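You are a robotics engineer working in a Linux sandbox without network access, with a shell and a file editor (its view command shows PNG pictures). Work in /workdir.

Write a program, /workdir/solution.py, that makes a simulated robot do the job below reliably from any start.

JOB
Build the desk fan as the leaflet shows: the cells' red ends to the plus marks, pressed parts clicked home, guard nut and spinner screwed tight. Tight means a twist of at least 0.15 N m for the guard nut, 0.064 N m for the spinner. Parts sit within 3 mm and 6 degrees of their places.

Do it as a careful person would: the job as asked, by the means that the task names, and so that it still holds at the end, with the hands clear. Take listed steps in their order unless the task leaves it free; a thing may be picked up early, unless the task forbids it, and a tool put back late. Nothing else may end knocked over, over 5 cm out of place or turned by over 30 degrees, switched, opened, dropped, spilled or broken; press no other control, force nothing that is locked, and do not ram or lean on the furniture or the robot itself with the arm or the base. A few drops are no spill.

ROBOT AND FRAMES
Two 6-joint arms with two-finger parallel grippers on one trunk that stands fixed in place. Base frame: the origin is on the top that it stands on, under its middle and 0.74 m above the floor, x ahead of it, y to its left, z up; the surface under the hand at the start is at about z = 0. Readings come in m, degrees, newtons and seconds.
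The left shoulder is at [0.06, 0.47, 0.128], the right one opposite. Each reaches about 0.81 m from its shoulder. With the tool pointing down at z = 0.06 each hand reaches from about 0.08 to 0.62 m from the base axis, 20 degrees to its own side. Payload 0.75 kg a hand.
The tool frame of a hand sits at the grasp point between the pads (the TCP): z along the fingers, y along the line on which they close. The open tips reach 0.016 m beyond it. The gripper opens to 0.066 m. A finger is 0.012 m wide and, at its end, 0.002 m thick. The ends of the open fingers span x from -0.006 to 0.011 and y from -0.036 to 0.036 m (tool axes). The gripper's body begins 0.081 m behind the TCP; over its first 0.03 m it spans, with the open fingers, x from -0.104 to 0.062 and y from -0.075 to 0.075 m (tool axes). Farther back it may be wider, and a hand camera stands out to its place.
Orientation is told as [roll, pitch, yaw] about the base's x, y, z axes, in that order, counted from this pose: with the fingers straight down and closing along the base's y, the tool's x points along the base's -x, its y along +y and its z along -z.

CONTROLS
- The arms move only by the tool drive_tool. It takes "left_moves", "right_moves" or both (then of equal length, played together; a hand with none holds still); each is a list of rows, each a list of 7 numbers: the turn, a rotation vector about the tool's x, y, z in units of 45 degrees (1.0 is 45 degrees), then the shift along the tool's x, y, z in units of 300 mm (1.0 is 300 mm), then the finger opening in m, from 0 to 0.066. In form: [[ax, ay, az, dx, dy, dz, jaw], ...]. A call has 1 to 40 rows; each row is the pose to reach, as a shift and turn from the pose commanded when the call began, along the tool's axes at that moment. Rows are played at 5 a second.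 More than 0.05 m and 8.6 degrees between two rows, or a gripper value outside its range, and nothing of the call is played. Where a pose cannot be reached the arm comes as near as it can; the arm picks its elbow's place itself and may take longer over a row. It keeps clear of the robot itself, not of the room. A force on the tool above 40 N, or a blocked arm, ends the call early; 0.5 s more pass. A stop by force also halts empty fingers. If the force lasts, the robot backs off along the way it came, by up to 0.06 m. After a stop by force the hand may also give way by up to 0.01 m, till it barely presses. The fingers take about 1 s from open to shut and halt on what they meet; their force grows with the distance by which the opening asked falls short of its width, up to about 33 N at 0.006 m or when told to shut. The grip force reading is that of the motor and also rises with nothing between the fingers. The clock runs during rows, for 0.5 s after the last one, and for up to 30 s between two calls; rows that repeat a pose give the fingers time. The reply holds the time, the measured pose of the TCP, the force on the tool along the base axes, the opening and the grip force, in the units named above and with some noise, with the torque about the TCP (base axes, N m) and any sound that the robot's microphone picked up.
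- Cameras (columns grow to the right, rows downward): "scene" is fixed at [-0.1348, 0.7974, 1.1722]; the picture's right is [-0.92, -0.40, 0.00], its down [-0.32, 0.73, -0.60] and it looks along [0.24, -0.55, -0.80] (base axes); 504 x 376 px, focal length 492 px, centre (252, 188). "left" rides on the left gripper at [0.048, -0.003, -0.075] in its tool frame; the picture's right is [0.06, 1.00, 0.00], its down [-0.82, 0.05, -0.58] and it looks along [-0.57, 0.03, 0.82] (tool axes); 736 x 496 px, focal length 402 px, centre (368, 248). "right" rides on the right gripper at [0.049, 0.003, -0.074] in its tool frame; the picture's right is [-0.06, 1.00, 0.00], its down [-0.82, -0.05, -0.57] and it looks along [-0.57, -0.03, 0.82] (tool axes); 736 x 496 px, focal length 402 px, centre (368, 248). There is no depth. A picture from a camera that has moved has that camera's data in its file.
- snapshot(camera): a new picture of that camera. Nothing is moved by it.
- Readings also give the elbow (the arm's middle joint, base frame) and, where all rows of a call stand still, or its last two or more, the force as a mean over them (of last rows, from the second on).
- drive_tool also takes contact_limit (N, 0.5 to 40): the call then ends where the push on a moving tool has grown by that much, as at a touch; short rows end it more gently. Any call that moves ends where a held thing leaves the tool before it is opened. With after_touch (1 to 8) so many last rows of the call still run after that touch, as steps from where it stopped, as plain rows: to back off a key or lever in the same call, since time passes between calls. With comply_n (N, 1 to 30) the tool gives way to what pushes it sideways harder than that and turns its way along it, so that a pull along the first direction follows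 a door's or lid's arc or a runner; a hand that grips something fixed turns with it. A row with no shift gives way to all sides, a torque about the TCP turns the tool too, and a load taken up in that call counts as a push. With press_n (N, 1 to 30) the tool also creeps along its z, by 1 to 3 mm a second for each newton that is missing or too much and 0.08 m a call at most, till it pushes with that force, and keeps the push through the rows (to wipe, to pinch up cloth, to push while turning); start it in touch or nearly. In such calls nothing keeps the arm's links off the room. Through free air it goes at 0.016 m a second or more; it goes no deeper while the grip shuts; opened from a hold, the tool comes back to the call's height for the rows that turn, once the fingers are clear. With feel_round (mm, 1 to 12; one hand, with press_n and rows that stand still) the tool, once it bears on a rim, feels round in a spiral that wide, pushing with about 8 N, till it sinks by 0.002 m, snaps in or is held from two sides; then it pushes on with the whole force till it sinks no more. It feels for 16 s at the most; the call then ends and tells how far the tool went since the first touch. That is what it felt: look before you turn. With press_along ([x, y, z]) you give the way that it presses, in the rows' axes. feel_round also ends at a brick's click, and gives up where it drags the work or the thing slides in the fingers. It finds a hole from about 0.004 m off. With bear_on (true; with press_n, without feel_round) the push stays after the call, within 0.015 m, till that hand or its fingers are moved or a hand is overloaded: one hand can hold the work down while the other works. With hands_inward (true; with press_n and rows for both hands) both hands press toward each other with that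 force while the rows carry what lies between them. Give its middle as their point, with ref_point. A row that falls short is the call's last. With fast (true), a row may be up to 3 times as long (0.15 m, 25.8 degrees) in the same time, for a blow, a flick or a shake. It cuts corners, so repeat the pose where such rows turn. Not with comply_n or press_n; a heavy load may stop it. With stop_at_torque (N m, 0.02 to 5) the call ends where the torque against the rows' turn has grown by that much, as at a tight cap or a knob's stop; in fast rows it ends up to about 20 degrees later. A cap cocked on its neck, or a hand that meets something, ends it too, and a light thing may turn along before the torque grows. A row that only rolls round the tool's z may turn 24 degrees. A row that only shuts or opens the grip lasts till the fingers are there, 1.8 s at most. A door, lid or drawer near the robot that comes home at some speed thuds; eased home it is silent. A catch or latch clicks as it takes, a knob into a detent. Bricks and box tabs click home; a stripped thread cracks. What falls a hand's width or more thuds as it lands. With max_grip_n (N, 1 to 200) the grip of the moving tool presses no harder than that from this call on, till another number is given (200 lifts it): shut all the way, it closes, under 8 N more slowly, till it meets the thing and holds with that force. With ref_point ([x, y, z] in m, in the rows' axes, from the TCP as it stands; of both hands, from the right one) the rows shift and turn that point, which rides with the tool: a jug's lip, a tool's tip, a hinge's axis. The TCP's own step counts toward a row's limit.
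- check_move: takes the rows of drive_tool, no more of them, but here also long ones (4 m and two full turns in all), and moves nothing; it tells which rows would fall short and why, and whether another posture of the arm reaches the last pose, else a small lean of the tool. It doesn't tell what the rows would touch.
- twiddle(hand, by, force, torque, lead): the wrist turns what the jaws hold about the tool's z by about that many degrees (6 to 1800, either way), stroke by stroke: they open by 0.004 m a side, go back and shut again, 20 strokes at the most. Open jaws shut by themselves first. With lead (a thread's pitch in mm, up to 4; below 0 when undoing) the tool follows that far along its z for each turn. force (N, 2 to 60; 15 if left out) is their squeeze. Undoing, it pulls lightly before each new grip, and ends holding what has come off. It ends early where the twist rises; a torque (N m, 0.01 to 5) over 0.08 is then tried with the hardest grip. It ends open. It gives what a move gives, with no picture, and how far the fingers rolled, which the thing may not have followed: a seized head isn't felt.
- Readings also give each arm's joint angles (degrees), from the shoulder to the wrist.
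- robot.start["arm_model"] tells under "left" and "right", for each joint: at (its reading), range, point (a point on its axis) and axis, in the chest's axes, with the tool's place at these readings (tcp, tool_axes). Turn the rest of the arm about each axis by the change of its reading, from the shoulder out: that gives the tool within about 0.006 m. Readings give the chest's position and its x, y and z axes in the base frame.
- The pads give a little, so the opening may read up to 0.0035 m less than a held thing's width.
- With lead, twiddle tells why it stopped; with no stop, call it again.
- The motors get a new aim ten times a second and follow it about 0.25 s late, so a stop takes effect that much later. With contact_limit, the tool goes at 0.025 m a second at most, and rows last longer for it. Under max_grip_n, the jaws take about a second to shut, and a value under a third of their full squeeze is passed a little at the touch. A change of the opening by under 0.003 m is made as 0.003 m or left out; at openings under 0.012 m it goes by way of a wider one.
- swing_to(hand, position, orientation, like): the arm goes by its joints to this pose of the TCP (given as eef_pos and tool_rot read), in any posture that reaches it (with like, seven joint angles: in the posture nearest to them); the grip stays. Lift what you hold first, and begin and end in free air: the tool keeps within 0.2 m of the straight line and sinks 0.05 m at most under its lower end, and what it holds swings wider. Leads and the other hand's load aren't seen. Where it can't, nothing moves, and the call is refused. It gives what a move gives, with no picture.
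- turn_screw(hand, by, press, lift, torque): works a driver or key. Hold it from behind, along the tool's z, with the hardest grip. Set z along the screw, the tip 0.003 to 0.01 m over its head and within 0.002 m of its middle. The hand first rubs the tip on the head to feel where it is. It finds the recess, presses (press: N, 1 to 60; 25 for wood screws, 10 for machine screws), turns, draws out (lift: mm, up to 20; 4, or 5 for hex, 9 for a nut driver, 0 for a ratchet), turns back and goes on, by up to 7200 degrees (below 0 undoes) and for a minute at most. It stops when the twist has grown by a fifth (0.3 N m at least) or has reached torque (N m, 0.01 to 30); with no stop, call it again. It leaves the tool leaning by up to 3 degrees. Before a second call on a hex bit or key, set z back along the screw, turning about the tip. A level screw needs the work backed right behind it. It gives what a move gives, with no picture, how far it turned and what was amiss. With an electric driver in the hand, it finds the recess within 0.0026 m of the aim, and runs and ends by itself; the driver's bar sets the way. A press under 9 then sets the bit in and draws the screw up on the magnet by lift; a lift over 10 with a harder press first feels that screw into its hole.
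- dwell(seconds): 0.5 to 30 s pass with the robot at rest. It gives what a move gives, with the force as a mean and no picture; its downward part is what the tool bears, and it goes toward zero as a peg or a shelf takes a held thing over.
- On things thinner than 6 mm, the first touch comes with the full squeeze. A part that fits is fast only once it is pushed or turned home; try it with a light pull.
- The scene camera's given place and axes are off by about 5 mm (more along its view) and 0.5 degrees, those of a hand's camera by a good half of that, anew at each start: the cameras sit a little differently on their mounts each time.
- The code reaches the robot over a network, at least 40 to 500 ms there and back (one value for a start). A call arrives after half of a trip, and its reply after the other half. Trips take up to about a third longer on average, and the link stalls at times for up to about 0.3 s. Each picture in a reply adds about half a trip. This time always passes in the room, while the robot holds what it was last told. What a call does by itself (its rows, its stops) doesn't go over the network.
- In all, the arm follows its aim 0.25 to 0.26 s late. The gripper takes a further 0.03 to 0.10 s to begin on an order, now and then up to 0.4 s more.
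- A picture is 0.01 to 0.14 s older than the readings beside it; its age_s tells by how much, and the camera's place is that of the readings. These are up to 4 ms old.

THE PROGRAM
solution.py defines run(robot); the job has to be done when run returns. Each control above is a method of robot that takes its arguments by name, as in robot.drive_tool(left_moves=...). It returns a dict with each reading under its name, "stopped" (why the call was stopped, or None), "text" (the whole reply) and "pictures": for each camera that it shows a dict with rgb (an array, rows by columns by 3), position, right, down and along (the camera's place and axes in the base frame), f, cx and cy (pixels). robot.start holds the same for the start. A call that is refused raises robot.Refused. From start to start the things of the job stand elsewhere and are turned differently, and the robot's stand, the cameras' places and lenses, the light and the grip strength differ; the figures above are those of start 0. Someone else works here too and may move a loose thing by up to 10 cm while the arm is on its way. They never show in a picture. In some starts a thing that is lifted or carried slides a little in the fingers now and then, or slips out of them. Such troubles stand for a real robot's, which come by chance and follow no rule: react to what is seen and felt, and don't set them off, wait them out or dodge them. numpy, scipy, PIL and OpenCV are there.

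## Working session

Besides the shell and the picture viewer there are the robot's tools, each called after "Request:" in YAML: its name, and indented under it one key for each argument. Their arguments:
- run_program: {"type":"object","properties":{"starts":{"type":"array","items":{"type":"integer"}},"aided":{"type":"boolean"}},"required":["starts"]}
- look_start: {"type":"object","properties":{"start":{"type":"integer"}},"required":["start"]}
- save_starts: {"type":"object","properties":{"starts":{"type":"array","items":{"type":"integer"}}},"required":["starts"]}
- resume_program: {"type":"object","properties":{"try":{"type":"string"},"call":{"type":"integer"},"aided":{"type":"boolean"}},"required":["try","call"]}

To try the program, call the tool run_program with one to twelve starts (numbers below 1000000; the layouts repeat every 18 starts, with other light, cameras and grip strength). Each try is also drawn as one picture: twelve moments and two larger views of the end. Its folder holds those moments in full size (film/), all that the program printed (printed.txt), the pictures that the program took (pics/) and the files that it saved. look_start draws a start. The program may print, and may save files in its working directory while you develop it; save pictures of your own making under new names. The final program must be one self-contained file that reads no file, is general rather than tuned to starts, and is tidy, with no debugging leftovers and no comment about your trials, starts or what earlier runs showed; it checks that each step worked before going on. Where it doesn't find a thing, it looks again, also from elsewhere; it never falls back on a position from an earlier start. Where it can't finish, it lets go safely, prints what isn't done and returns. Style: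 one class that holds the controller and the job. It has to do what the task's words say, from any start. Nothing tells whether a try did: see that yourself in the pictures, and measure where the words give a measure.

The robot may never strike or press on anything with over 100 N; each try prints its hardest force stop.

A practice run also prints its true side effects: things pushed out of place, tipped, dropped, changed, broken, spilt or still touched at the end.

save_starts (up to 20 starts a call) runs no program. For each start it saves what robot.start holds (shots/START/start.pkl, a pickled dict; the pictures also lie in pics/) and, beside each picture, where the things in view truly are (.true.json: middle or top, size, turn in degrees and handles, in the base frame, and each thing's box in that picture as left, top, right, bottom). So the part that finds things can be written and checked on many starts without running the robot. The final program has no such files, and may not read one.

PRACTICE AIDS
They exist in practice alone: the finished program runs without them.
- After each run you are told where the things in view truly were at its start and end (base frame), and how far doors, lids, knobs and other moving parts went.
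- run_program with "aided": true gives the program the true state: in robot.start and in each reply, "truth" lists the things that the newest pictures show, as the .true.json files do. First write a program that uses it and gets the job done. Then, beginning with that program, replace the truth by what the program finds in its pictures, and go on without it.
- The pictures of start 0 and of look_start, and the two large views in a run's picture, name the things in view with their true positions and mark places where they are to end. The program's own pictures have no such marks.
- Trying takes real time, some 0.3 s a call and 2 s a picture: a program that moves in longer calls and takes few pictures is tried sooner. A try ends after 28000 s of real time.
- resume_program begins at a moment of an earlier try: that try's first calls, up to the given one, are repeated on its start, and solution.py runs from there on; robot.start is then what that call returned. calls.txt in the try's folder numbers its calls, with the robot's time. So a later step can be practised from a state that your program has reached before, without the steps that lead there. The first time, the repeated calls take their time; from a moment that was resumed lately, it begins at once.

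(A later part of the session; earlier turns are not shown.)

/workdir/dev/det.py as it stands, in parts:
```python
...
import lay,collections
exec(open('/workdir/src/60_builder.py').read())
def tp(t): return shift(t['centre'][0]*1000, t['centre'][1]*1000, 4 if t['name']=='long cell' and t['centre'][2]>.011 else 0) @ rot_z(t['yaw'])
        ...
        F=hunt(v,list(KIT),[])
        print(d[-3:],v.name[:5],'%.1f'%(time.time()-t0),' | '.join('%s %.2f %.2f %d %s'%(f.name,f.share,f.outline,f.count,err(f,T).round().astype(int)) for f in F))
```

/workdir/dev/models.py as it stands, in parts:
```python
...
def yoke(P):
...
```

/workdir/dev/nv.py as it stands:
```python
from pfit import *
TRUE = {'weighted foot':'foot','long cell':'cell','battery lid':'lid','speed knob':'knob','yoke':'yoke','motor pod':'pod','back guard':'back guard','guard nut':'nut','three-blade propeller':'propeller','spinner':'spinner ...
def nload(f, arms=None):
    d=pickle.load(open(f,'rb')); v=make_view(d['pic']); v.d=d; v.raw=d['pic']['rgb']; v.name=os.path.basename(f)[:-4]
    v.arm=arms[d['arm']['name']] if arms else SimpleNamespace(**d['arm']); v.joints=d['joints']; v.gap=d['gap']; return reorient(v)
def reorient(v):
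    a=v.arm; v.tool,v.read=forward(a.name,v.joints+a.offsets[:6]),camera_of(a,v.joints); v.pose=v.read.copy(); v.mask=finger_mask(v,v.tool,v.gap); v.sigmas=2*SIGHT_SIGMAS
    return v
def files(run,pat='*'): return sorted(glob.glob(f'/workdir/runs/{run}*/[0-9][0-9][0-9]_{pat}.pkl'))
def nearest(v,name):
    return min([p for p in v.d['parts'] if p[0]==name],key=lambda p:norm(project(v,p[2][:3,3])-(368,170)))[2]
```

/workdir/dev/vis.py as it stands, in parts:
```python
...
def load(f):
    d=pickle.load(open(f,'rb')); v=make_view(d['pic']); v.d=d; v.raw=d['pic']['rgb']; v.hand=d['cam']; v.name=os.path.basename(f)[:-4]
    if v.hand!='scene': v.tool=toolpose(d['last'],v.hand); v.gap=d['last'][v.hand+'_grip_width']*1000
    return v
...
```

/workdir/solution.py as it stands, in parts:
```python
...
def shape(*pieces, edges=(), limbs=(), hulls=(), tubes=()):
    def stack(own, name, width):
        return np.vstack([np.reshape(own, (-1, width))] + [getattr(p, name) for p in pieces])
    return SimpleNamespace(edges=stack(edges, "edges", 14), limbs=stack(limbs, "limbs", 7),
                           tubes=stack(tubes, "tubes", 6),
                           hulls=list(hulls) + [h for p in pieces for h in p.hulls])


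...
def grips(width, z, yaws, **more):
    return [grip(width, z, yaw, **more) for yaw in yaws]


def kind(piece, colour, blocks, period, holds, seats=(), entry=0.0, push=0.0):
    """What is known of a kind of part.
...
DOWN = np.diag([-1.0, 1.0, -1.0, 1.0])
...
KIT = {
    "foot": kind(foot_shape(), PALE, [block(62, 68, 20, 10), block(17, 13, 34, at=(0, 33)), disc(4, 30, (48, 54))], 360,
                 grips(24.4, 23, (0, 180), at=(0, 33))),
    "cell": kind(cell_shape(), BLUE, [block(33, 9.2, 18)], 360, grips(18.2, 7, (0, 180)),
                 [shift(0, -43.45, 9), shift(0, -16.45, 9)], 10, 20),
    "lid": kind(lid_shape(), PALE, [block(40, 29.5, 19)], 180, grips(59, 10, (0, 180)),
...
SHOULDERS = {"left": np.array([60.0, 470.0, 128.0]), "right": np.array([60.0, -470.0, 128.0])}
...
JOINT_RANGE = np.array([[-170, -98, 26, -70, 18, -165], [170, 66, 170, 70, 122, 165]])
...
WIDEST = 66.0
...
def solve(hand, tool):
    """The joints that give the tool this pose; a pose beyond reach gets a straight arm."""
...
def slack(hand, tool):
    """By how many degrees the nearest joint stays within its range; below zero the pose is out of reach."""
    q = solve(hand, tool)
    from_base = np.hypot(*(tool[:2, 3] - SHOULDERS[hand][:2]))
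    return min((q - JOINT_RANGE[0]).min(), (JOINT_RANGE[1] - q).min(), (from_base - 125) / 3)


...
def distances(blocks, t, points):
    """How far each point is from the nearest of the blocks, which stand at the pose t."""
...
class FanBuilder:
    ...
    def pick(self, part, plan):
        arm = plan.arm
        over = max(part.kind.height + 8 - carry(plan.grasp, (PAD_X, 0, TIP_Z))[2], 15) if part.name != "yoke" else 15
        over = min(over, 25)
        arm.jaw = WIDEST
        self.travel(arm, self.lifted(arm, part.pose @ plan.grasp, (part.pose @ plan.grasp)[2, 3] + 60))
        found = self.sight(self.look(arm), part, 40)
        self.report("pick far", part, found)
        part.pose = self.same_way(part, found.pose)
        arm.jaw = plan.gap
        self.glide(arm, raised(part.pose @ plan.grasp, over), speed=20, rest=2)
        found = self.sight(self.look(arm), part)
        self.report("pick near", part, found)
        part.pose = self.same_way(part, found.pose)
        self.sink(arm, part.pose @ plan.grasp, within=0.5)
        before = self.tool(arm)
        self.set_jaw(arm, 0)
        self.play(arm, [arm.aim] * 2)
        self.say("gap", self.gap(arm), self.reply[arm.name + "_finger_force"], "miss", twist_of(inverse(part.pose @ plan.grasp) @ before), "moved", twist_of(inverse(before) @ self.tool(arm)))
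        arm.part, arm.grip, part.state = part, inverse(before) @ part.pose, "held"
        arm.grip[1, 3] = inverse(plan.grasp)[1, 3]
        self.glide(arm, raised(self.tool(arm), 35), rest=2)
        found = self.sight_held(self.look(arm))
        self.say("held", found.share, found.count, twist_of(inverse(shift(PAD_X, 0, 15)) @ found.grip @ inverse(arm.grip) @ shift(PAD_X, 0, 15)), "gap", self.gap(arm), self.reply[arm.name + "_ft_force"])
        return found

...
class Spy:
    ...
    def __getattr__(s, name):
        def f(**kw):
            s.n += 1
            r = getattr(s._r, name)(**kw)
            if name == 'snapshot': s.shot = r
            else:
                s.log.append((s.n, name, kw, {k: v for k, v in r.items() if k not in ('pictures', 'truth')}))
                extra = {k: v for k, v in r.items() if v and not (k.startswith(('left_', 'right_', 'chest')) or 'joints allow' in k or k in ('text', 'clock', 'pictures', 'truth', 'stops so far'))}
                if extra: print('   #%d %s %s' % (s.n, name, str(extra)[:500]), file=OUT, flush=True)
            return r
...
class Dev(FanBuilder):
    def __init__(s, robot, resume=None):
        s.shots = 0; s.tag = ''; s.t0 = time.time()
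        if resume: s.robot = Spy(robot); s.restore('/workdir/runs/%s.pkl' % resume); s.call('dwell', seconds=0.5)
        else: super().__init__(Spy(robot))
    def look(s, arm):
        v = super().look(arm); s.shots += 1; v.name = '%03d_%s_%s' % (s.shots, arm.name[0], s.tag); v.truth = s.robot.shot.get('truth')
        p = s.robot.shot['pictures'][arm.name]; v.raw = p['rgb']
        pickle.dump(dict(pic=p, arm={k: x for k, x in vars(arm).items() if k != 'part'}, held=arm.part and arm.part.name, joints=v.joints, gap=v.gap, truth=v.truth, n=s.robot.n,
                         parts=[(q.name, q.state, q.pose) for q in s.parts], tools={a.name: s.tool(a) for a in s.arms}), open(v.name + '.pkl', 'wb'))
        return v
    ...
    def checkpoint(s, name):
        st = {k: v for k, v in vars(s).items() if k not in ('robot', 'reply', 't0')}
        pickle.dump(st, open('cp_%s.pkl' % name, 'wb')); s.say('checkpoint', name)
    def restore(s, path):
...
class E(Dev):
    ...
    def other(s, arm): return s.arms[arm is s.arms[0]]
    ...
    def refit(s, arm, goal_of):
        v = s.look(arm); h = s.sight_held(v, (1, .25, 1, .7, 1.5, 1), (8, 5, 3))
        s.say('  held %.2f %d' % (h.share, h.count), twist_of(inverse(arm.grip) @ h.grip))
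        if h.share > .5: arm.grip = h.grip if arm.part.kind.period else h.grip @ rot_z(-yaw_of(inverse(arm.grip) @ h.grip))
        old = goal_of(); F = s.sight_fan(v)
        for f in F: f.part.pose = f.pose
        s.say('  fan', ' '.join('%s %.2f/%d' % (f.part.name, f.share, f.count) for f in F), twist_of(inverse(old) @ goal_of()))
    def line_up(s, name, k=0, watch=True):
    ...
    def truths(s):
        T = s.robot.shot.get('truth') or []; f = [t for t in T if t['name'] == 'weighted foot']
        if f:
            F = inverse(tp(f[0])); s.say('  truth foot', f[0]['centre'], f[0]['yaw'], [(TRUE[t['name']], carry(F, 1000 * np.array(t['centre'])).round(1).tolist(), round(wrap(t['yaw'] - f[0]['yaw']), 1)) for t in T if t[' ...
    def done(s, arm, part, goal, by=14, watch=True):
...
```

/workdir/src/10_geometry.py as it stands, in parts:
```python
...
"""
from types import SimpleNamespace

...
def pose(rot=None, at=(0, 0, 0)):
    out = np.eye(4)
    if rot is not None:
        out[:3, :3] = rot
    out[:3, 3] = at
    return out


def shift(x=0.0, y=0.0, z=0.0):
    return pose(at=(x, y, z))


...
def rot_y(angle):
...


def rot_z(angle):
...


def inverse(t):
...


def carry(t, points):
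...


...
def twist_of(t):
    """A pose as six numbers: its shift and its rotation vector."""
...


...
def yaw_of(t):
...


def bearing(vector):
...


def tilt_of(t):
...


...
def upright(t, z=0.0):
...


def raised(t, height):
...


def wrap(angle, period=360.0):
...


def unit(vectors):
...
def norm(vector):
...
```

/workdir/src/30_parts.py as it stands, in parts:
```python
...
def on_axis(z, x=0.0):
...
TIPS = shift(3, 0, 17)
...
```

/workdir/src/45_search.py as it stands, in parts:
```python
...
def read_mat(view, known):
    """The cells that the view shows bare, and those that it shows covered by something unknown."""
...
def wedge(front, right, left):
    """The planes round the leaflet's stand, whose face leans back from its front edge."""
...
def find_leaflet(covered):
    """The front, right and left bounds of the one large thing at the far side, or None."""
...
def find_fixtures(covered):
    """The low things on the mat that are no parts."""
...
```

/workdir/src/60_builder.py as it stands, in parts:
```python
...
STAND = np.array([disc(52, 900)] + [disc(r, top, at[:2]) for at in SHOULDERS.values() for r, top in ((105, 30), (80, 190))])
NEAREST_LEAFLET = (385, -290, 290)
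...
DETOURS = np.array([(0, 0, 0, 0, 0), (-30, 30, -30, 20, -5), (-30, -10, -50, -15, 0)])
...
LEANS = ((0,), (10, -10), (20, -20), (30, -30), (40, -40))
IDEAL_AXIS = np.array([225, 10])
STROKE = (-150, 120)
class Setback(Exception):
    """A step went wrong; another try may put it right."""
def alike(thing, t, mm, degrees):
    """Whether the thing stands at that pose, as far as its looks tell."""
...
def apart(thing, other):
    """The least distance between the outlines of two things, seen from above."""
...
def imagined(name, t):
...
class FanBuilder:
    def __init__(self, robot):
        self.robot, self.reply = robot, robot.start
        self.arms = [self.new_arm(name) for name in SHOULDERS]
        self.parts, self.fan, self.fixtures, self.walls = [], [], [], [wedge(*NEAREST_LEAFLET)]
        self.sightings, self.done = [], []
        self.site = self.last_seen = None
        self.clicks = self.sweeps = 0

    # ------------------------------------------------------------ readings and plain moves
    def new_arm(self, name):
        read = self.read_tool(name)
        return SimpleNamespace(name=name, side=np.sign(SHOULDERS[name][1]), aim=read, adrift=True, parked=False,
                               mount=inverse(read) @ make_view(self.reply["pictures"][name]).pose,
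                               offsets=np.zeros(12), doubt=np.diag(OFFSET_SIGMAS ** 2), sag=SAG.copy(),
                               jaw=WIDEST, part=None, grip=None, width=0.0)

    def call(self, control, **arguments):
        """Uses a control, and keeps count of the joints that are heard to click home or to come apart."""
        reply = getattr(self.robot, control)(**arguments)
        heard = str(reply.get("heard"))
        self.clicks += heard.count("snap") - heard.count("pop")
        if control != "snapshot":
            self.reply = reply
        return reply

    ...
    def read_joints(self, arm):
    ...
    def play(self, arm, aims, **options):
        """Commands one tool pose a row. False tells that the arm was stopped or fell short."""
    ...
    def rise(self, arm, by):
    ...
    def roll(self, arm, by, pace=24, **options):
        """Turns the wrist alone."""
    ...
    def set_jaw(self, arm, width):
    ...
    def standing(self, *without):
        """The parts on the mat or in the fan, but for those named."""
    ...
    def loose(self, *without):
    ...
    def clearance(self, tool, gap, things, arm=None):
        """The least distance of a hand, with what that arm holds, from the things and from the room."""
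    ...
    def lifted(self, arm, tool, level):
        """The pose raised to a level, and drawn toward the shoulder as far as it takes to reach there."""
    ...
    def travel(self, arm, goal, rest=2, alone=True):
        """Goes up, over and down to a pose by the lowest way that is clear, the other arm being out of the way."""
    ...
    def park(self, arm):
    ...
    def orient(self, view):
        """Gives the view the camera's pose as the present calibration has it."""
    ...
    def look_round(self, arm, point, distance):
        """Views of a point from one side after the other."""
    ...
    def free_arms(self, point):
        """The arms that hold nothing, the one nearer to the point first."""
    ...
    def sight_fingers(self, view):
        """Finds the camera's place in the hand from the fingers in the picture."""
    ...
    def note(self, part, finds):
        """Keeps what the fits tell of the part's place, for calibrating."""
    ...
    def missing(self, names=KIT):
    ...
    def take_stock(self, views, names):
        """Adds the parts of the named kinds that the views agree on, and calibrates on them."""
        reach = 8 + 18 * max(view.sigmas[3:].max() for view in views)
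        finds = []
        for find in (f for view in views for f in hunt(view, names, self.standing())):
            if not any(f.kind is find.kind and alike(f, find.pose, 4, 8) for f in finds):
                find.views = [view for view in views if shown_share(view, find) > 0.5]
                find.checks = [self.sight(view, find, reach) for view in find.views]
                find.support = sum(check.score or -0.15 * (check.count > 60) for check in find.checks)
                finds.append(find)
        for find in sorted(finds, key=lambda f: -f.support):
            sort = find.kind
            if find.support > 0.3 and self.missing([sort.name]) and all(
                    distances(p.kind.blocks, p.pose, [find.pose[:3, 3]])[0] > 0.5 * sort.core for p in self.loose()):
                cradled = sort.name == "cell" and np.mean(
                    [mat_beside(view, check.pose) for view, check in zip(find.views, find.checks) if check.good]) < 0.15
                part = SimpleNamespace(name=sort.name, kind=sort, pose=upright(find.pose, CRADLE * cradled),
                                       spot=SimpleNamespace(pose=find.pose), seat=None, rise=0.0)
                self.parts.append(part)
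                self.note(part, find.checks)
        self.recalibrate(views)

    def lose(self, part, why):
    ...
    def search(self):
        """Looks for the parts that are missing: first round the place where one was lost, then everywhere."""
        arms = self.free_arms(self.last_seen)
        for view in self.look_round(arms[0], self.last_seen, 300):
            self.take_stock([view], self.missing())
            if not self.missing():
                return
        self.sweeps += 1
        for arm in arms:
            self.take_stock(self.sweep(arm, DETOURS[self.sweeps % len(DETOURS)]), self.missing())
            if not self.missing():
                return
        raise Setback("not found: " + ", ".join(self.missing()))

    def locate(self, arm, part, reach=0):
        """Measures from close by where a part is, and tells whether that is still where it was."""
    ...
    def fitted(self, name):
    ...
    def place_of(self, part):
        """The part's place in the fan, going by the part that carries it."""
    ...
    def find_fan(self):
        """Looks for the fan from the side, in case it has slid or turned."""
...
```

```bash
cd /workdir && cat > src/70_job.py <<'E'
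    # ------------------------------------------------------------ picking up and setting down

    def round_about(self, part):
        """What the hand has to keep clear of while it takes the part: not what the part lies on."""
        near = 40 if part.pose[2, 3] > 0 else 0
        fixtures = [f for f in self.fixtures if distances(f.kind.blocks, f.pose, [upright(part.pose)[:3, 3]])[0] > near]
        return fixtures + (self.standing(part) if part.seat is None else self.loose(part))

    def appraise(self, arm, part, hold, lean, things):
        """How good a grip is, with the fingers leaning about the line on which they close. None if it is no good."""
        grasp = raised(hold.tips, 5 * abs(np.sin(np.radians(lean)))) @ rot_y(lean) @ inverse(TIPS)
        tool = part.pose @ grasp
        reach = min(slack(arm.name, tool), slack(arm.name, raised(tool, 30)))
        if reach < 0:
            return None
        gaps = np.minimum(hold.width + np.array([20, 12, 7] if part.seat is None else [part.kind.opening]), WIDEST)
        room, gap = max((min(self.clearance(tool, gap, things), (gap - hold.width) / 2), gap) for gap in gaps)
        score = min(room, 8) + min(reach, 12) / 2 - abs(lean) / 4 - abs(solve(arm.name, tool)[5]) / 100 - hold.cost
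        return SimpleNamespace(score=score, easy=min(room, reach) > 3, arm=arm, width=hold.width, grasp=grasp,
                               gap=gap) if room > 1.5 else None

    def placing(self, arm, part, grip, goal):
        """Of the turns in which a part, held thus, fits a goal, the one that suits the arm best. None if none does."""
        in_fan, options = goal[2, 3] > 1, []
        things = self.fixtures + (self.loose(part) if in_fan else self.standing(part))
        gap = min(part.kind.grips[0].width + part.kind.opening, WIDEST)
        for turn in part.kind.turns:
            tool = goal @ rot_z(turn) @ inverse(grip)
            reach = min(slack(arm.name, raised(tool, up)) for up in (0, part.kind.entry + 25))
            if reach > 0 and self.clearance(tool, gap, things) > 1:
                room = self.clearance(raised(tool, 8), gap, self.fan if in_fan else things)
                options.append((min(reach, 12) + min(room, 6) - abs(solve(arm.name, tool)[5]) / 60, turn))
        return rot_z(max(options)[1]) if options else None

    def choose(self, part, goals):
        """The best hand and grip to take the part to one of the goals, upright if that can be."""
        things, chosen = self.round_about(part), []
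        for leans in LEANS:
            plans = [self.appraise(arm, part, hold, lean, things)
                     for arm in self.free_arms(part.pose[:3, 3]) for hold in part.kind.grips for lean in leans]
            for plan in sorted(filter(None, plans), key=lambda plan: -plan.score):
                if any(self.placing(plan.arm, part, inverse(plan.grasp), goal) is not None for goal in goals):
                    chosen.append(plan)
                    break
            if chosen and chosen[-1].easy:
                break
        return max(chosen, key=lambda plan: plan.score, default=None)

    def take(self, part, goals):
        """Picks the part up so that it can be brought to one of the goals. Returns the arm, or None if no grip serves."""
        for arm in self.arms:
            if arm.part is part:
                return arm
        plan = self.choose(part, goals)
        if plan is None:
            return None
        arm, tool = plan.arm, part.pose @ plan.grasp
        arm.jaw = WIDEST
        self.travel(arm, self.lifted(arm, tool, tool[2, 3] + 60))
        stayed = self.locate(arm, part, 40)
        if stayed:
            arm.jaw = plan.gap
            over = np.clip(part.kind.height + 8 - (plan.grasp @ TIPS)[2, 3], 15, 22)
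            self.glide(arm, raised(part.pose @ plan.grasp, over), speed=20)
            stayed = self.locate(arm, part)
        if not stayed:
            raise Setback(f"the {part.name} has moved")
        self.sink(arm, part.pose @ plan.grasp)
        grip = inverse(self.tool(arm)) @ part.pose
        grip[1, 3] = inverse(plan.grasp)[1, 3]
        self.set_jaw(arm, 0)
        self.play(arm, [arm.aim] * 2)
        if not max(plan.width - 4, 1) < self.gap(arm) < plan.width + 2:
            self.set_jaw(arm, plan.gap)
            raise Setback(f"the fingers have not got hold of the {part.name}")
        arm.part, arm.grip, arm.width = part, grip, self.gap(arm)
        self.rise(arm, 35)
        self.measure_grip(self.look(arm))
        return arm

    def let_go(self, arm, part):
        self.push(arm, 0)
        arm.part = None
        self.set_jaw(arm, self.gap(arm) + part.kind.opening)
        self.rise(arm, 45)

    def set_down(self, arm, goals):
        """Stands the held part on the mat, at the first of the goals that the arm can serve."""
        part = arm.part
        turns = ((goal, self.placing(arm, part, arm.grip, goal)) for goal in goals)
        goal = next((goal @ turn for goal, turn in turns if turn is not None), None)
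        if goal is None:
            raise Setback(f"there is no place to set the {part.name} down")
        self.travel(arm, raised(goal, 25) @ inverse(arm.grip))
        with suppress(Setback):
            self.measure_grip(self.look(arm))
            self.sink(arm, raised(goal, 2) @ inverse(arm.grip), within=1.0)
        self.glide(arm, raised(goal, -1.5) @ inverse(arm.grip), free=False)
        if arm.part is None:
            raise Setback(f"the {part.name} slipped out of the fingers")
        part.pose, part.seat = upright(self.tool(arm) @ arm.grip), None
        self.let_go(arm, part)
        self.locate(arm, part, 30)

    def hinders(self, thing, site, margin=0):
        """Whether a part would lie under the foot, or too near the guards when its turn comes."""
        guard, names = imagined("back guard", site @ on_axis(0)), list(KIT)
        if norm((thing.pose - site)[:2, 3]) > thing.kind.radius + 190:
            return False
        if names.index(thing.kind.name) > names.index("back guard") and (
                apart(thing, guard) < 12 + margin
                or distances(guard.kind.blocks, guard.pose, [thing.pose[:3, 3]])[0] < 58 + margin):
            return True
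        return apart(thing, imagined("foot", site)) < 22 + margin

    def free_spots(self, part):
        """Some clear places for the part, within easy reach and not far from where it is."""
        here, spots = part.pose[:2, 3], []
        others = self.standing(part) + self.fixtures
        places = [np.array([x, y]) for x in range(120, 521, 20) for y in range(-420, 421, 20)]
        for at in sorted(places, key=lambda at: norm(at - here)):
            spot = imagined(part.name, shift(*at) @ rot_z(yaw_of(part.pose)))
            rim = carry(spot.pose, spot.kind.rim)
            if (240 < min(norm(at - shoulder[:2]) for shoulder in SHOULDERS.values()) < 500
                    and all(norm(at - other[:2, 3]) > 30 for other in spots)
                    and distances(STAND, np.eye(4), rim).min() > 75
                    and all((planes[:, :3] @ rim.T + planes[:, 3:]).max(0).min() > 40 for planes in self.walls)
                    and not self.hinders(spot, self.site, 12) and all(apart(spot, other) > 28 for other in others)):
                spots.append(spot.pose)
                if len(spots) == 10:
                    break
        return spots

    def put_aside(self, part):
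        spots = self.free_spots(part)
        arm = self.take(part, spots)
        if arm is None:
            raise Setback(f"the {part.name} cannot be moved aside")
        self.set_down(arm, spots)

    # ------------------------------------------------------------ joining

    def line_up(self, arm):
        """Measures the part in the hand and the fan under it, in one picture."""
        view = self.look(arm)
        self.measure_grip(view)
        if not self.sight_fan(view):
            self.find_fan()
            raise Setback("the fan had moved")

    def insert(self, arm, seat):
        """Lowers the held part into its seat, pushes it down there and lets go."""
        part, sort = arm.part, arm.part.kind
        turn = self.placing(arm, part, arm.grip, self.fan[0].pose @ seat)
        if turn is None:
            raise Setback(f"the {part.name} cannot reach its place as it is held")
        part.seat, clicks = seat @ turn, self.clicks

        def tool(up):
            return raised(self.place_of(part), up) @ inverse(arm.grip)

        def height():
            return self.tool(arm)[2, 3] - tool(0)[2, 3]

        self.travel(arm, tool(sort.entry + 22))
        self.line_up(arm)
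        self.sink(arm, tool(sort.entry + 8), within=1.0, deep=2.0)
        self.line_up(arm)
        self.sink(arm, tool(sort.entry + 2))
        for up in range(sort.entry - 2, -1, -3):
            self.glide(arm, tool(up), free=False)
            if height() > up + 4 or self.clicks > clicks:
                break
        firm = sort.clicks and sort.name != "clip"
        for force in (4, 7, 11, 15, 19, 23, 27) if firm else (3, 3, 4):
            if self.clicks > clicks or not self.push(arm, force, tool(0)) or (force > 10 and height() > sort.stall):
                break
        if self.clicks <= clicks and height() > sort.stall:
            self.push(arm, 0)
            self.rise(arm, sort.entry + 15)
            raise Setback(f"the {part.name} does not go in")
        part.rise = max(height(), 0) if sort.thread or (sort.name == "clip" and self.clicks <= clicks) else 0.0
        part.pose = raised(self.place_of(part), part.rise)
        self.fan.append(part)
        self.let_go(arm, part)
        if self.clicks <= clicks:
            self.verify(arm, part)

    def verify(self, arm, part):
        """Makes sure that the part sits at its place; one that does not is no longer counted to the fan."""
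        doubts = 0
        for view in chain([self.look(arm)], self.look_round(arm, carry(part.pose, part.kind.shape.middle), 200)):
            part.pose = raised(self.place_of(part), part.rise)
            found = self.sight_fan(view, part)
            if found and found.count > 25 and found.share > 0.5:
                miss = twist_of(inverse(raised(self.place_of(part), part.rise)) @ part.pose)
                if (norm(miss[:2]) < 2 and abs(miss[2]) < 2.5 and norm(miss[3:5]) < 3.5
                        and (part.kind.period != 180 or abs(miss[5]) < 4)):
                    return
                doubts += 1
                if doubts == 2:
                    self.fan = [p for p in self.fan if p is not part]
                    raise Setback(f"the {part.name} sits askew")
        self.lose(part, "is not in its place")

    def twist(self, arm):
        return self.reply[arm.name + "_moment"][2]

    def screw_grip(self, arm, part):
        """The upright tool on the part's axis, its wrist turned back for a stroke."""
        tool = raised(self.place_of(part), part.rise + part.kind.grips[0].tips[2, 3] + TIPS[2, 3]) @ DOWN
        return tool @ rot_z(STROKE[0] - solve(arm.name, tool)[5])

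    def stroke(self, arm, part, frictions):
        """Turns the gripped part as far as the wrist goes, and tells whether it has come tight.

        Pressing down keeps the foot from turning along. The twist of free strokes is the wrist's own friction."""
        needed = np.median(frictions) + part.kind.thread[1]
        while self.read_joints(arm)[5] < STROKE[1] - 5:
            self.push(arm, 6)
            free = self.roll(arm, STROKE[1] - self.read_joints(arm)[5], pace=8, stop_at_torque=0.04)
            if free and self.twist(arm) < np.median(frictions) + 0.08:
                frictions.append(self.twist(arm))
                break
            self.push(arm, 9)
            twists = [0.0]
            while len(twists) < 9 or (twists[-1] > needed - 0.05 and self.read_joints(arm)[5] < JOINT_RANGE[1, 5]):
                self.roll(arm, 3)
                twists.append(self.twist(arm))
                if min(twists[-2:]) > needed:
                    return True
        return False

    def screw(self, part):
        """Turns a threaded part down, stroke by stroke, until it is tight on its seat."""
        arm = max(self.free_arms(part.pose[:3, 3]), key=lambda arm: slack(arm.name, self.screw_grip(arm, part)) - 5 * arm.parked)
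        wide, frictions = part.kind.grips[0].width + part.kind.opening - 1, [0.06]
        arm.jaw = wide
        self.travel(arm, raised(self.screw_grip(arm, part), 25))
        for _ in range(14):
            found = self.sight_fan(self.look(arm), part)
            if not found:
                self.find_fan()
                raise Setback("the fan had moved")
            if found.share > 0.6:
                part.rise = max((part.rise + part.pose[2, 3] - self.fitted("pod")[0].pose[2, 3]
                                 + self.fitted("pod")[0].seat[2, 3] - part.seat[2, 3]) / 2, 0)
            self.sink(arm, self.screw_grip(arm, part))
            self.set_jaw(arm, 0)
            self.push(arm, 3)
            if abs(self.gap(arm) + 1.5 - part.kind.grips[0].width) > 3:
                self.set_jaw(arm, wide)
                self.verify(arm, part)
                raise Setback(f"the fingers have not got hold of the {part.name}")
            tight = self.stroke(arm, part, frictions)
            part.rise = max(part.rise - (self.read_joints(arm)[5] - STROKE[0]) / 360 * part.kind.thread[0], 0)
            self.push(arm, 0)
            self.set_jaw(arm, wide)
            self.glide(arm, raised(self.tool(arm), 5), free=False)
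            if tight:
                break
            self.roll(arm, STROKE[0] - self.read_joints(arm)[5])
        else:
            raise Setback(f"the {part.name} does not come tight")
        part.rise = 0.0
        self.rise(arm, 40)
        self.find_fan()
        self.verify(arm, part)

    def pressing_pose(self, arm, part, lean):
        """Where the tool is when its finger tips bear on the part's top, the hand leaning toward its shoulder."""
        top = raised(self.place_of(part), part.rise + part.kind.top[1])
        facing = wrap(bearing(top[:3, 3] - SHOULDERS[arm.name]) - yaw_of(top))
        turn = 180 * (abs(facing) > 90) if part.kind.period else facing
        return top @ rot_z(turn) @ DOWN @ rot_y(-lean) @ inverse(TIPS) @ shift(-4 * (lean > 0))

    def clicks_due(self):
        return sum(part.kind.clicks for part in self.fan) - self.clicks

    def press(self, parts):
        """Presses on one part, or with both hands alike on two, until nothing is left to click home."""
        lean, most, step = (20, 21, 2.5) if len(parts) == 2 else (0, 31, 4.5)

        def ease(arms):
            tools = [self.pressing_pose(arm, part, lean) for arm, part in zip(arms, parts)]
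            wrists = [carry(tool, (0, 0, -130)) for tool in tools]
            return min(min(slack(arm.name, raised(tool, 25)), 10) for arm, tool in zip(arms, tools)) + norm(wrists[0] - wrists[-1]) / 5

        arms, jobs = max(permutations(self.arms, len(parts)), key=ease), []
        for arm, part in zip(arms, parts):
            back = shift(*6 * lean * unit((SHOULDERS[arm.name] - part.pose[:3, 3]) * (1, 1, 0)))
            arm.jaw = part.kind.top[0]
            self.travel(arm, back @ raised(self.pressing_pose(arm, part, lean), 30), alone=not jobs)
            self.glide(arm, raised(self.pressing_pose(arm, part, lean), 25), speed=25)
            if not self.sight_fan(self.look(arm)):
                self.find_fan()
                raise Setback("the fan had moved")
            goal = self.pressing_pose(arm, part, lean)
            jobs.append((arm, goal, back @ raised(goal, 30)))
            if len(jobs) < len(parts):
                self.glide(arm, jobs[-1][2], speed=25)
        for arm, goal, _ in reversed(jobs):
            self.glide(arm, raised(goal, 25), speed=25)
            self.sink(arm, raised(goal, 3))
        force = 0.0
        while self.clicks_due() > 0 and force < most:
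            force += step
            if not all([self.push(arm, force, goal) for arm, goal, _ in jobs]):
                break
        for force in [*np.arange(force - 5, 2, -5)] * (len(parts) - 1) + [0]:
            for arm, _, _ in jobs:
                self.push(arm, force)
        for arm, goal, away in jobs:
            self.glide(arm, raised(goal, 25), speed=20)
            self.glide(arm, away, speed=25)
        for part in parts:
            part.rise *= bool(part.kind.thread)

    def make_fast(self):
        """Presses on the fan until every joint that clicks has been heard to, or has borne the full force.

        One clip alone is not pressed, since that would lever the pod out of the yoke."""
        clips = self.fitted("clip")
        axial = [p for p in self.fan[1:] if norm((p.seat - on_axis(0))[:2, 3]) < 1][-1:]
        newest = clips if self.fan[-1].name == "clip" else self.fan[-1:]
        for parts in (newest, axial, clips):
            if self.clicks_due() > 0 and parts:
                self.press(parts)
        if self.clicks_due() > 0:
            for part in newest:
                self.verify(self.free_arms(part.pose[:3, 3])[0], part)
        self.clicks += self.clicks_due()

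    # ------------------------------------------------------------ the steps

    def survey(self):
        """Finds the parts, the leaflet and what else is on the mat, and calibrates the arms on the way."""
        sweeps = [self.sweep(arm, DETOURS[self.sweeps % len(DETOURS)]) for arm in self.arms]
        views, self.sweeps = sweeps[0] + sweeps[1], self.sweeps + 1
        for view in sweeps[0][:2] + sweeps[1][:2]:
            self.sight_fingers(view)
        self.recalibrate(views)
        for names in (["foot"], ["back guard", "front guard", "propeller"], ["pod", "yoke", "lid", "cell", "cap"],
                      ["nut", "spinner", "knob", "clip"]):
            self.take_stock(views, self.missing(names))
        if self.missing():
            raise Setback("not found: " + ", ".join(self.missing()))
        bare, covered = np.any([read_mat(view, self.parts) for view in views], axis=0)
        self.fixtures, leaflet = find_fixtures(covered & ~bare), find_leaflet(covered & ~bare)
        if leaflet:
            self.walls = [wedge(*leaflet), np.array([[-1, 0, 0, leaflet[0] + 185]])]

    def choose_site(self):
        """Where to build: in reach of both hands, with the guards' ears pointing ahead, and with little in the way."""
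        options = []
        for x, y, yaw in product(range(220, 291, 10), range(-30, 41, 5), (180, 0)):
            site = shift(x, y) @ rot_z(yaw) @ inverse(on_axis(0))
            far = max(norm(shoulder[:2] - (x, y)) for shoulder in SHOULDERS.values())
            if far < 532:
                room = min([apart(imagined("foot", site), fixture) for fixture in self.fixtures] + [8])
                moves = sum(1 + p.kind.radius / 30 for p in self.parts if p.name != "foot" and self.hinders(p, site))
                options.append((moves - 3 * room + norm(IDEAL_AXIS - (x, y)) / 25 + (yaw == 0), site))
        return min(options, key=lambda option: option[0])[1]

    def place_foot(self):
        """Clears the site, stands the foot on it, and calibrates both arms closely there."""
        foot = next(p for p in self.parts if p.name == "foot")
        if self.site is None:
            self.site = self.choose_site()
        for part in [arm.part for arm in self.arms if arm.part and arm.part is not foot] + self.loose(foot):
            if any(arm.part is part for arm in self.arms) or self.hinders(part, self.site):
                self.put_aside(part)
        if any(arm.part is foot for arm in self.arms) or not alike(foot, self.site, 8, 6):
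            arm = self.take(foot, [self.site])
            if arm is None:
                raise Setback("the foot cannot be brought to the site")
            self.set_down(arm, [self.site])
        for arm in sorted(self.arms, key=lambda arm: arm.parked):
            finds = [self.sight(view, foot, 40) for view in self.look_round(arm, foot.pose[:3, 3], 190)]
            if sum(found.good and alike(foot, found.pose, 8, 3) for found in finds) < 2:
                self.lose(foot, "is not on the site")
            self.note(foot, finds)
        self.recalibrate()
        foot.seat = np.eye(4)
        self.fan.append(foot)

    def install(self, name, index):
        """Brings a part to its seat in the fan and makes it fast there."""
        sort = KIT[name]
        if len(self.fitted(name)) <= index:
            goal = self.fan[0].pose @ sort.seats[index]
            part = min((p for p in self.parts if p.name == name and all(p is not q for q in self.fan)),
                       key=lambda p: norm((p.pose - goal)[:2, 3]) * all(arm.part is not p for arm in self.arms))
            arm = self.take(part, [goal])
            if arm is None:
                self.put_aside(part)
                raise Setback(f"the {name} has to be gripped anew")
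            self.insert(arm, sort.seats[index])
        if sort.thread:
            self.screw(self.fan[-1])
        if name != "clip" or index == 1:
            self.make_fast()

    def recover(self, put_down):
        """Gets the hands clear after a setback, and finds what has been lost."""
        for arm in self.arms:
            if not arm.parked and self.tool(arm)[2, 3] < 210:
                if not arm.part:
                    self.set_jaw(arm, self.gap(arm) + 6)
                self.rise(arm, 30)
            if arm.part and put_down:
                self.put_aside(arm.part)
        if self.last_seen is not None and self.missing():
            self.search()

    def persist(self, label, method, *arguments):
        for attempt in range(8):
            try:
                if attempt:
                    self.recover(put_down=attempt % 3 == 2)
                getattr(self, method)(*arguments)
                return True
            except (Setback, self.robot.Refused) as trouble:
                print(f"Trouble with {label}: {trouble}.")
        return False

    def build(self):
        while self.steps and self.persist(*self.steps[0]):
            self.steps.pop(0)
        for arm in self.arms:
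            with suppress(Setback, self.robot.Refused):
                if arm.part:
                    self.put_aside(arm.part)
            with suppress(Setback, self.robot.Refused):
                self.park(arm)
        print("Not done: " + ", ".join(step[0] for step in self.steps) + "." if self.steps else "The fan is built.")


E
cat > src/80_run.py <<'E'
def run(robot):
    FanBuilder(robot).build()
E
python - <<'E'
s=open('/workdir/src/60_builder.py').read()
s=s.replace('''        self.sightings, self.done = [], []
        self.site = self.last_seen = None
        self.clicks = self.sweeps = 0
''','''        self.sightings, self.site, self.last_seen, self.clicks, self.sweeps = [], None, None, 0, 0
        self.steps = [("finding the parts", "survey"), ("placing the foot", "place_foot")]
        self.steps += [(f"fitting the {'second ' * index}{name}", "install", name, index)
                       for name, sort in KIT.items() for index in range(len(sort.seats))]
''').replace("IDEAL_AXIS = np.array([225, 10])","IDEAL_AXIS = np.array([240, 5])")
s=s.replace('''        reach = 8 + 18 * max(view.sigmas[3:].max() for view in views)
''','''        reach = 8 + 18 * max((view.sigmas[3:].max() for view in views), default=0)
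''')
open('/workdir/src/60_builder.py','w').write(s)
s=open('/workdir/src/10_geometry.py').read()
s=s.replace('from types import SimpleNamespace','from contextlib import suppress\nfrom itertools import chain, permutations, product\nfrom types import SimpleNamespace')
open('/workdir/src/10_geometry.py','w').write(s)
E
cat > dev/build.sh <<'E'
#!/bin/bash
# usage: build.sh            -> final program
#        build.sh dev [RUN/cp_name]  -> logging build (resuming from a checkpoint if given)
cd /workdir
if [ -n "$1" ]; then (cat src/[1-7]*.py dev/devkit.py; echo "RESUME = '$2'"; [ -n "$3" ] && cat dev/$3) > solution.py; else cat src/[1-8]*.py > solution.py; fi
python -m py_compile solution.py && wc -l solution.py
E
cat > dev/devkit.py <<'E'
# ---- dev only
import pickle, time, sys, os, traceback
np.set_printoptions(suppress=True, linewidth=200, precision=1)
cv2.setNumThreads(1)
TRUE = {'weighted foot':'foot','long cell':'cell','battery lid':'lid','speed knob':'knob','yoke':'yoke','motor pod':'pod','back guard':'back guard','guard nut':'nut','three-blade propeller':'propeller','spinner':'spinner','front guard':'front guard','rim clip':'clip','centre cap':'cap'}
OUT = open('dev.txt', 'a')
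def tp(t): return shift(t['centre'][0]*1000, t['centre'][1]*1000, 0) @ rot_z(t['yaw'])
class Spy:
    def __init__(s, robot): s._r = robot; s.start = robot.start; s.Refused = robot.Refused; s.n = 0; s.shot = None; s.log = []
    def __getattr__(s, name):
        def f(**kw):
            s.n += 1
            try: r = getattr(s._r, name)(**kw)
            except s.Refused as e: print('   #%d %s REFUSED %s' % (s.n, name, str(e)[:200]), file=OUT, flush=True); raise
            if name == 'snapshot': s.shot = r
            else: s.log.append((s.n, name, kw, {k: v for k, v in r.items() if k not in ('pictures', 'truth', 'text')}))
            extra = {k: v for k, v in r.items() if v and not (k.startswith(('left_', 'right_', 'chest', 'stopped in')) or 'joints allow' in k or k in ('text', 'clock', 'pictures', 'truth', 'stops so far'))}
            if extra and name != 'snapshot' or 'heard' in extra: print('   #%d %s %s' % (s.n, name, str(extra)[:260]), file=OUT, flush=True)
            return r
        return f
class Dev(FanBuilder):
    def __init__(s, robot, resume=None):
        s.shots = 0; s.tag = ''; s.t0 = time.time(); s.detail = False
        if resume: s.robot = Spy(robot); s.restore('/workdir/runs/%s.pkl' % resume); s.call('dwell', seconds=0.5); s.robot.n = s.calls + 1
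        else: super().__init__(Spy(robot))
    def look(s, arm):
        v = super().look(arm); s.shots += 1; v.name = '%03d_%s_%s' % (s.shots, arm.name[0], s.tag); v.truth = s.robot.shot.get('truth')
        p = s.robot.shot['pictures'][arm.name]; v.raw = p['rgb']
        pickle.dump(dict(pic=p, arm={k: x for k, x in vars(arm).items() if k != 'part'}, held=arm.part and arm.part.name, joints=v.joints, gap=v.gap, truth=v.truth, n=s.robot.n,
                         parts=[(q.name, 'fitted' if any(q is f for f in s.fan) else 'loose', q.pose, q.seat, q.rise) for q in s.parts], fan=[q.name for q in s.fan], tools={a.name: s.tool(a) for a in s.arms}), open(v.name + '.pkl', 'wb'))
        return v
    def say(s, *a): print('[%d t%.0f r%.0f p%d]' % (s.robot.n, s.reply['clock'], time.time() - s.t0, s.shots), *[round(float(x), 2) if isinstance(x, float) else x for x in a], file=OUT, flush=True)
    def checkpoint(s, name):
        s.calls = s.robot.n; kinds = [p.kind for p in s.parts]
        for p in s.parts: p.kind = None
        pickle.dump({k: v for k, v in vars(s).items() if k not in ('robot', 'reply', 't0')}, open('cp_%s.pkl' % name, 'wb'))
        for p, k in zip(s.parts, kinds): p.kind = k
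        s.say('=====', name)
    def restore(s, path):
        vars(s).update(pickle.load(open(path, 'rb')))
        for p in s.parts: p.kind = KIT[p.name]
    def persist(s, label, method, *a):
        s.tag = ''.join(map(str, a)).replace(' ', '') or method; s.checkpoint(s.tag); ok = super().persist(label, method, *a); s.truths(); return ok
    def recover(s, put_down): s.say('RECOVER after', s.why, put_down); return super().recover(put_down)
    def true_pose(s, part):
        c = [t for t in (s.robot.shot or {}).get('truth') or [] if TRUE.get(t['name']) == part.name]
        return min(c, key=lambda t: norm((tp(t) - part.pose)[:2, 3])) if c else None
    def truths(s):
        T = (s.robot.shot or {}).get('truth') or []; f = [t for t in T if t['name'] == 'weighted foot']
        if f and s.fan:
            F = inverse(tp(f[0])); s.say('  truth foot', f[0]['centre'][:2], f[0]['yaw'], [(TRUE[t['name']], *carry(F, 1000 * np.array(t['centre'])).round().astype(int).tolist(), round(wrap(t['yaw'] - f[0]['yaw']))) for t in T if TRUE.get(t['name']) in [p.name for p in s.fan[-2:]] and t is not f[0] and norm(carry(F, 1000 * np.array(t['centre']))[:2]) < 100])
    def survey(s):
        super().survey(); s.say('walls', [w[0, 3] for w in s.walls], 'fixtures', [(*f.pose[:2, 3].round(), *(2 * f.kind.blocks[0, 2:4]).round()) for f in s.fixtures].__repr__().replace('np.float64', ''))
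    def choose_site(s):
        t = super().choose_site(); s.say('site', (t @ on_axis(0))[:2, 3], yaw_of(t), [p.name for p in s.parts if p.name != 'foot' and s.hinders(p, t)]); return t
    def recalibrate(s, views=()):
        super().recalibrate(views)
        if not views: s.say('calib', *[a.offsets for a in s.arms], max(x.misfit for x in s.sightings))
    def take_stock(s, views, names):
        n = len(s.parts); super().take_stock(views, names)
        if s.site is not None: s.say('stock', names, [(p.name, p.pose[:3, 3].round()) for p in s.parts[n:]])
    def choose(s, part, goals):
        p = super().choose(part, goals)
        s.say('choose', part.name, part.pose[:3, 3], *(['NONE'] if p is None else [p.arm.name, 'lean %.0f gap %.0f score %.1f' % (180 - tilt_of(p.grasp), p.gap, p.score), 'q', solve(p.arm.name, part.pose @ p.grasp).round()])); return p
    def sight(s, view, thing, reach=0):
        f = super().sight(view, thing, reach)
        if s.site is not None and hasattr(thing, 'name'): s.say('  sight', thing.name, '%.2f %.2f %d' % (f.share, f.outline, f.count), '' if f.good else 'BAD', twist_of(inverse(thing.pose) @ f.pose)[[0, 1, 5]])
        return f
    def measure_grip(s, view):
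        g = view.arm.grip; f = super().measure_grip(view)
        s.say('  held %.2f %d' % (f.share, f.count), twist_of(inverse(TIPS) @ view.arm.grip @ inverse(g) @ TIPS), 'gap', view.gap); return f
    def sight_fan(s, view, doubtful=None):
        global fit
        old = s.fan[0].pose; keep = fit; got = []
        def spy(*a, **k): got.append(keep(*a, **k)); return got[-1]
        fit = spy
        try: r = super().sight_fan(view, doubtful)
        finally: fit = keep
        names = [p.name for p in s.fan] + ['?']
        s.say('  fan', '' if r else 'NOMATCH', ' '.join('%s %.2f/%d' % (n[:5], f.share, f.count) for n, f in zip(names, got[0]) if f.count > 15), twist_of(inverse(old) @ s.fan[0].pose)[[0, 1, 2, 5]],
              *(['miss', doubtful.name, twist_of(inverse(raised(s.place_of(doubtful), doubtful.rise)) @ doubtful.pose), 'rise', float(doubtful.rise)] if doubtful is not None else []))
        return r
    def offs(s, arm):
        if arm.part and arm.part.seat is not None:
            return (s.tool(arm) @ arm.grip - s.place_of(arm.part))[:3, 3]
    def sink(s, arm, goal, **k):
        n = s.robot.n; super().sink(arm, goal, **k)
        if s.robot.n - n > 9: s.say('  sink', s.robot.n - n, (s.tool(arm) - goal)[:3, 3])
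    def glide(s, arm, goal, speed=12, rest=2, free=True):
        r = super().glide(arm, goal, speed, rest, free)
        if not free and s.offs(arm) is not None: s.trail = getattr(s, 'trail', []) + ['%.1f' % s.offs(arm)[2]]
        return r
    def push(s, arm, force, over=None):
        r = super().push(arm, force, over)
        if over is not None:
            s.say('  push', arm.name[0], force, (s.tool(arm) - over)[:3, 3], 'F', np.round(s.reply[arm.name + '_ft_force']), ' '.join(getattr(s, 'trail', []))); s.trail = []
        return r
    def twist(s, arm):
        m = super().twist(arm); key = s.robot.n
        if getattr(s, 'twisted', None) != key: s.twisted = key; s.twists = getattr(s, 'twists', []) + ['%.0f:%.2f' % (s.read_joints(arm)[5], m)]
        return m
    def stroke(s, arm, part, frictions):
        s.twists = []; z = s.tool(arm)[:3, 3]; r = super().stroke(arm, part, frictions); s.say('  stroke', r, ' '.join(s.twists), s.tool(arm)[:3, 3] - z); return r
    def press(s, parts): s.say('press', [p.name for p in parts], s.clicks_due()); super().press(parts); s.say('pressed', s.clicks_due())
_init = Setback.__init__
def _note(e, *a): _init(e, *a); Dev.why = a[0]; print('   SETBACK', a[0], file=OUT, flush=True)
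Setback.__init__ = _note; Dev.why = ''
def run(robot):
    s = Dev(robot, RESUME)
    try: s.build()
    except Exception: traceback.print_exc(file=OUT); OUT.flush(); raise
    finally: s.say('END', s.steps[:1], 'cpu', time.process_time()); pickle.dump(s.robot.log, open('log.pkl', 'wb'))
E
dev/build.sh dev
cat > dev/plan.py <<'E'
# offline: survey result -> site, moves, grips
from nv import *
exec(open('/workdir/src/60_builder.py').read()+open('/workdir/src/70_job.py').read())
class B(FanBuilder):
    def sweep(s,arm,d): return [v for v in s.views if v.arm is arm]
def setup(d):
    s=B.__new__(B); s.parts=[]; s.fan=[]; s.sightings=[]; s.sweeps=0; s.site=None; s.walls=[wedge(*NEAREST_LEAFLET)]; arms={}; s.views=[]
    for f in sorted(glob.glob(d+'/0*.pkl'))[:12]:
        x=pickle.load(open(f,'rb')); a=arms.setdefault(x['arm']['name'],SimpleNamespace(**x['arm'],part=None)); s.views.append(s.orient(nload(f,arms)))
    s.arms=list(arms.values()); return s
def show(p): return 'NONE' if p is None else '%s%.0f/%.0f'%(p.arm.name[0],180-tilt_of(p.grasp),p.score)
for d in sorted(glob.glob('../runs/021_*'))[int(sys.argv[1])::int(sys.argv[2])]:
    c='/tmp/surv_%s.pkl'%d[-3:]; t0=time.time()
    if os.path.exists(c): s=pickle.load(open(c,'rb')); [setattr(p,'kind',KIT[p.name]) for p in s.parts]
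    else: s=setup(d); s.survey(); s.views=None; pickle.dump(s,open(c,'wb'))
    t1=time.time(); s.site=s.choose_site(); t2=time.time()
    print(d[-3:],int(d[-3:])%18,'fix',[np.r_[f.pose[:2,3],2*f.kind.blocks[0,2:4]].round().astype(int).tolist() for f in s.fixtures],'z',[p.pose[2,3] for p in s.parts if p.name=='cell'],'site',(s.site@on_axis(0))[:2,3],round(yaw_of(s.site)),'%.0f %.1f'%(t1-t0,t2-t1))
    out=[]
    for p in s.parts:
        if p.name!='foot' and s.hinders(p,s.site):
            sp=s.free_spots(p); pl=s.choose(p,sp); g=[g for g in sp if pl and s.placing(pl.arm,p,inverse(pl.grasp),g) is not None]
            out.append('%s %s %s->%s'%(p.name,show(pl),p.pose[:2,3].round(),g[0][:2,3] if g else None)); p.pose=g[0] if g else p.pose
    foot=s.parts[0]; out.append('foot '+show(s.choose(foot,[s.site]))); foot.pose=s.site; foot.seat=np.eye(4); s.fan=[foot]
    for n,k in KIT.items():
        for seat in k.seats:
            p=min((p for p in s.loose() if p.name==n),key=lambda p:norm((p.pose-s.site@seat)[:2,3])); out.append(n[:5]+' '+show(s.choose(p,[s.site@seat]))); p.pose=s.site@seat; p.seat=seat; s.fan.append(p)
    print('    ',' | '.join(out),'%.0fs'%(time.time()-t2))
E
cd dev; export OMP_NUM_THREADS=1; (python plan.py 0 2 > /tmp/p0.txt 2>&1 &) ; python plan.py 1 2 > /tmp/p1.txt 2>&1; sleep 20; cat /tmp/p0.txt /tmp/p1.txt
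```

```text
2079 solution.py
100 10 fix [[4, -276, 27, 12], [21, 6, 111, 45], [322, 206, 54, 78], [324, -62, 48, 39], [394, -530, 18, 30], [712, 303, 27, 12]] z [np.float64(0.0), np.float64(0.0)] site [240.   5.] 180 42 0.5
     cell r0/14 [280.  14.]->[ 180. -100.] | nut l0/14 [233. -45.]->[ 120. -100.] | foot l0/14 | cell r0/14 | cell l0/14 | lid l0/9 | knob l0/14 | yoke l0/14 | pod r20/8 | back  l0/13 | nut l0/14 | prope l0/14 | spinn r0/14 | front r0/14 | clip r0/14 | clip r0/14 | cap r0/14 2s
102 12 fix [[24, -2, 114, 51], [278, 206, 54, 78], [274, -64, 42, 36], [570, -22, 36, 76], [574, -124, 36, 30], [580, 27, 21, 24], [588, -96, 15, 15]] z [np.float64(0.0), np.float64(0.0)] site [240.  10.] 180 38 0.4
     pod l0/12 [218.  27.]->[120. 180.] | cell l0/14 [199. 117.]->[180. 220.] | foot l0/14 | cell l0/13 | cell l0/14 | lid l0/9 | knob l0/14 | yoke l0/13 | pod l0/12 | back  l0/13 | nut r0/14 | prope l0/14 | spinn r0/14 | front r0/14 | clip r0/14 | clip r0/14 | cap r0/14 2s
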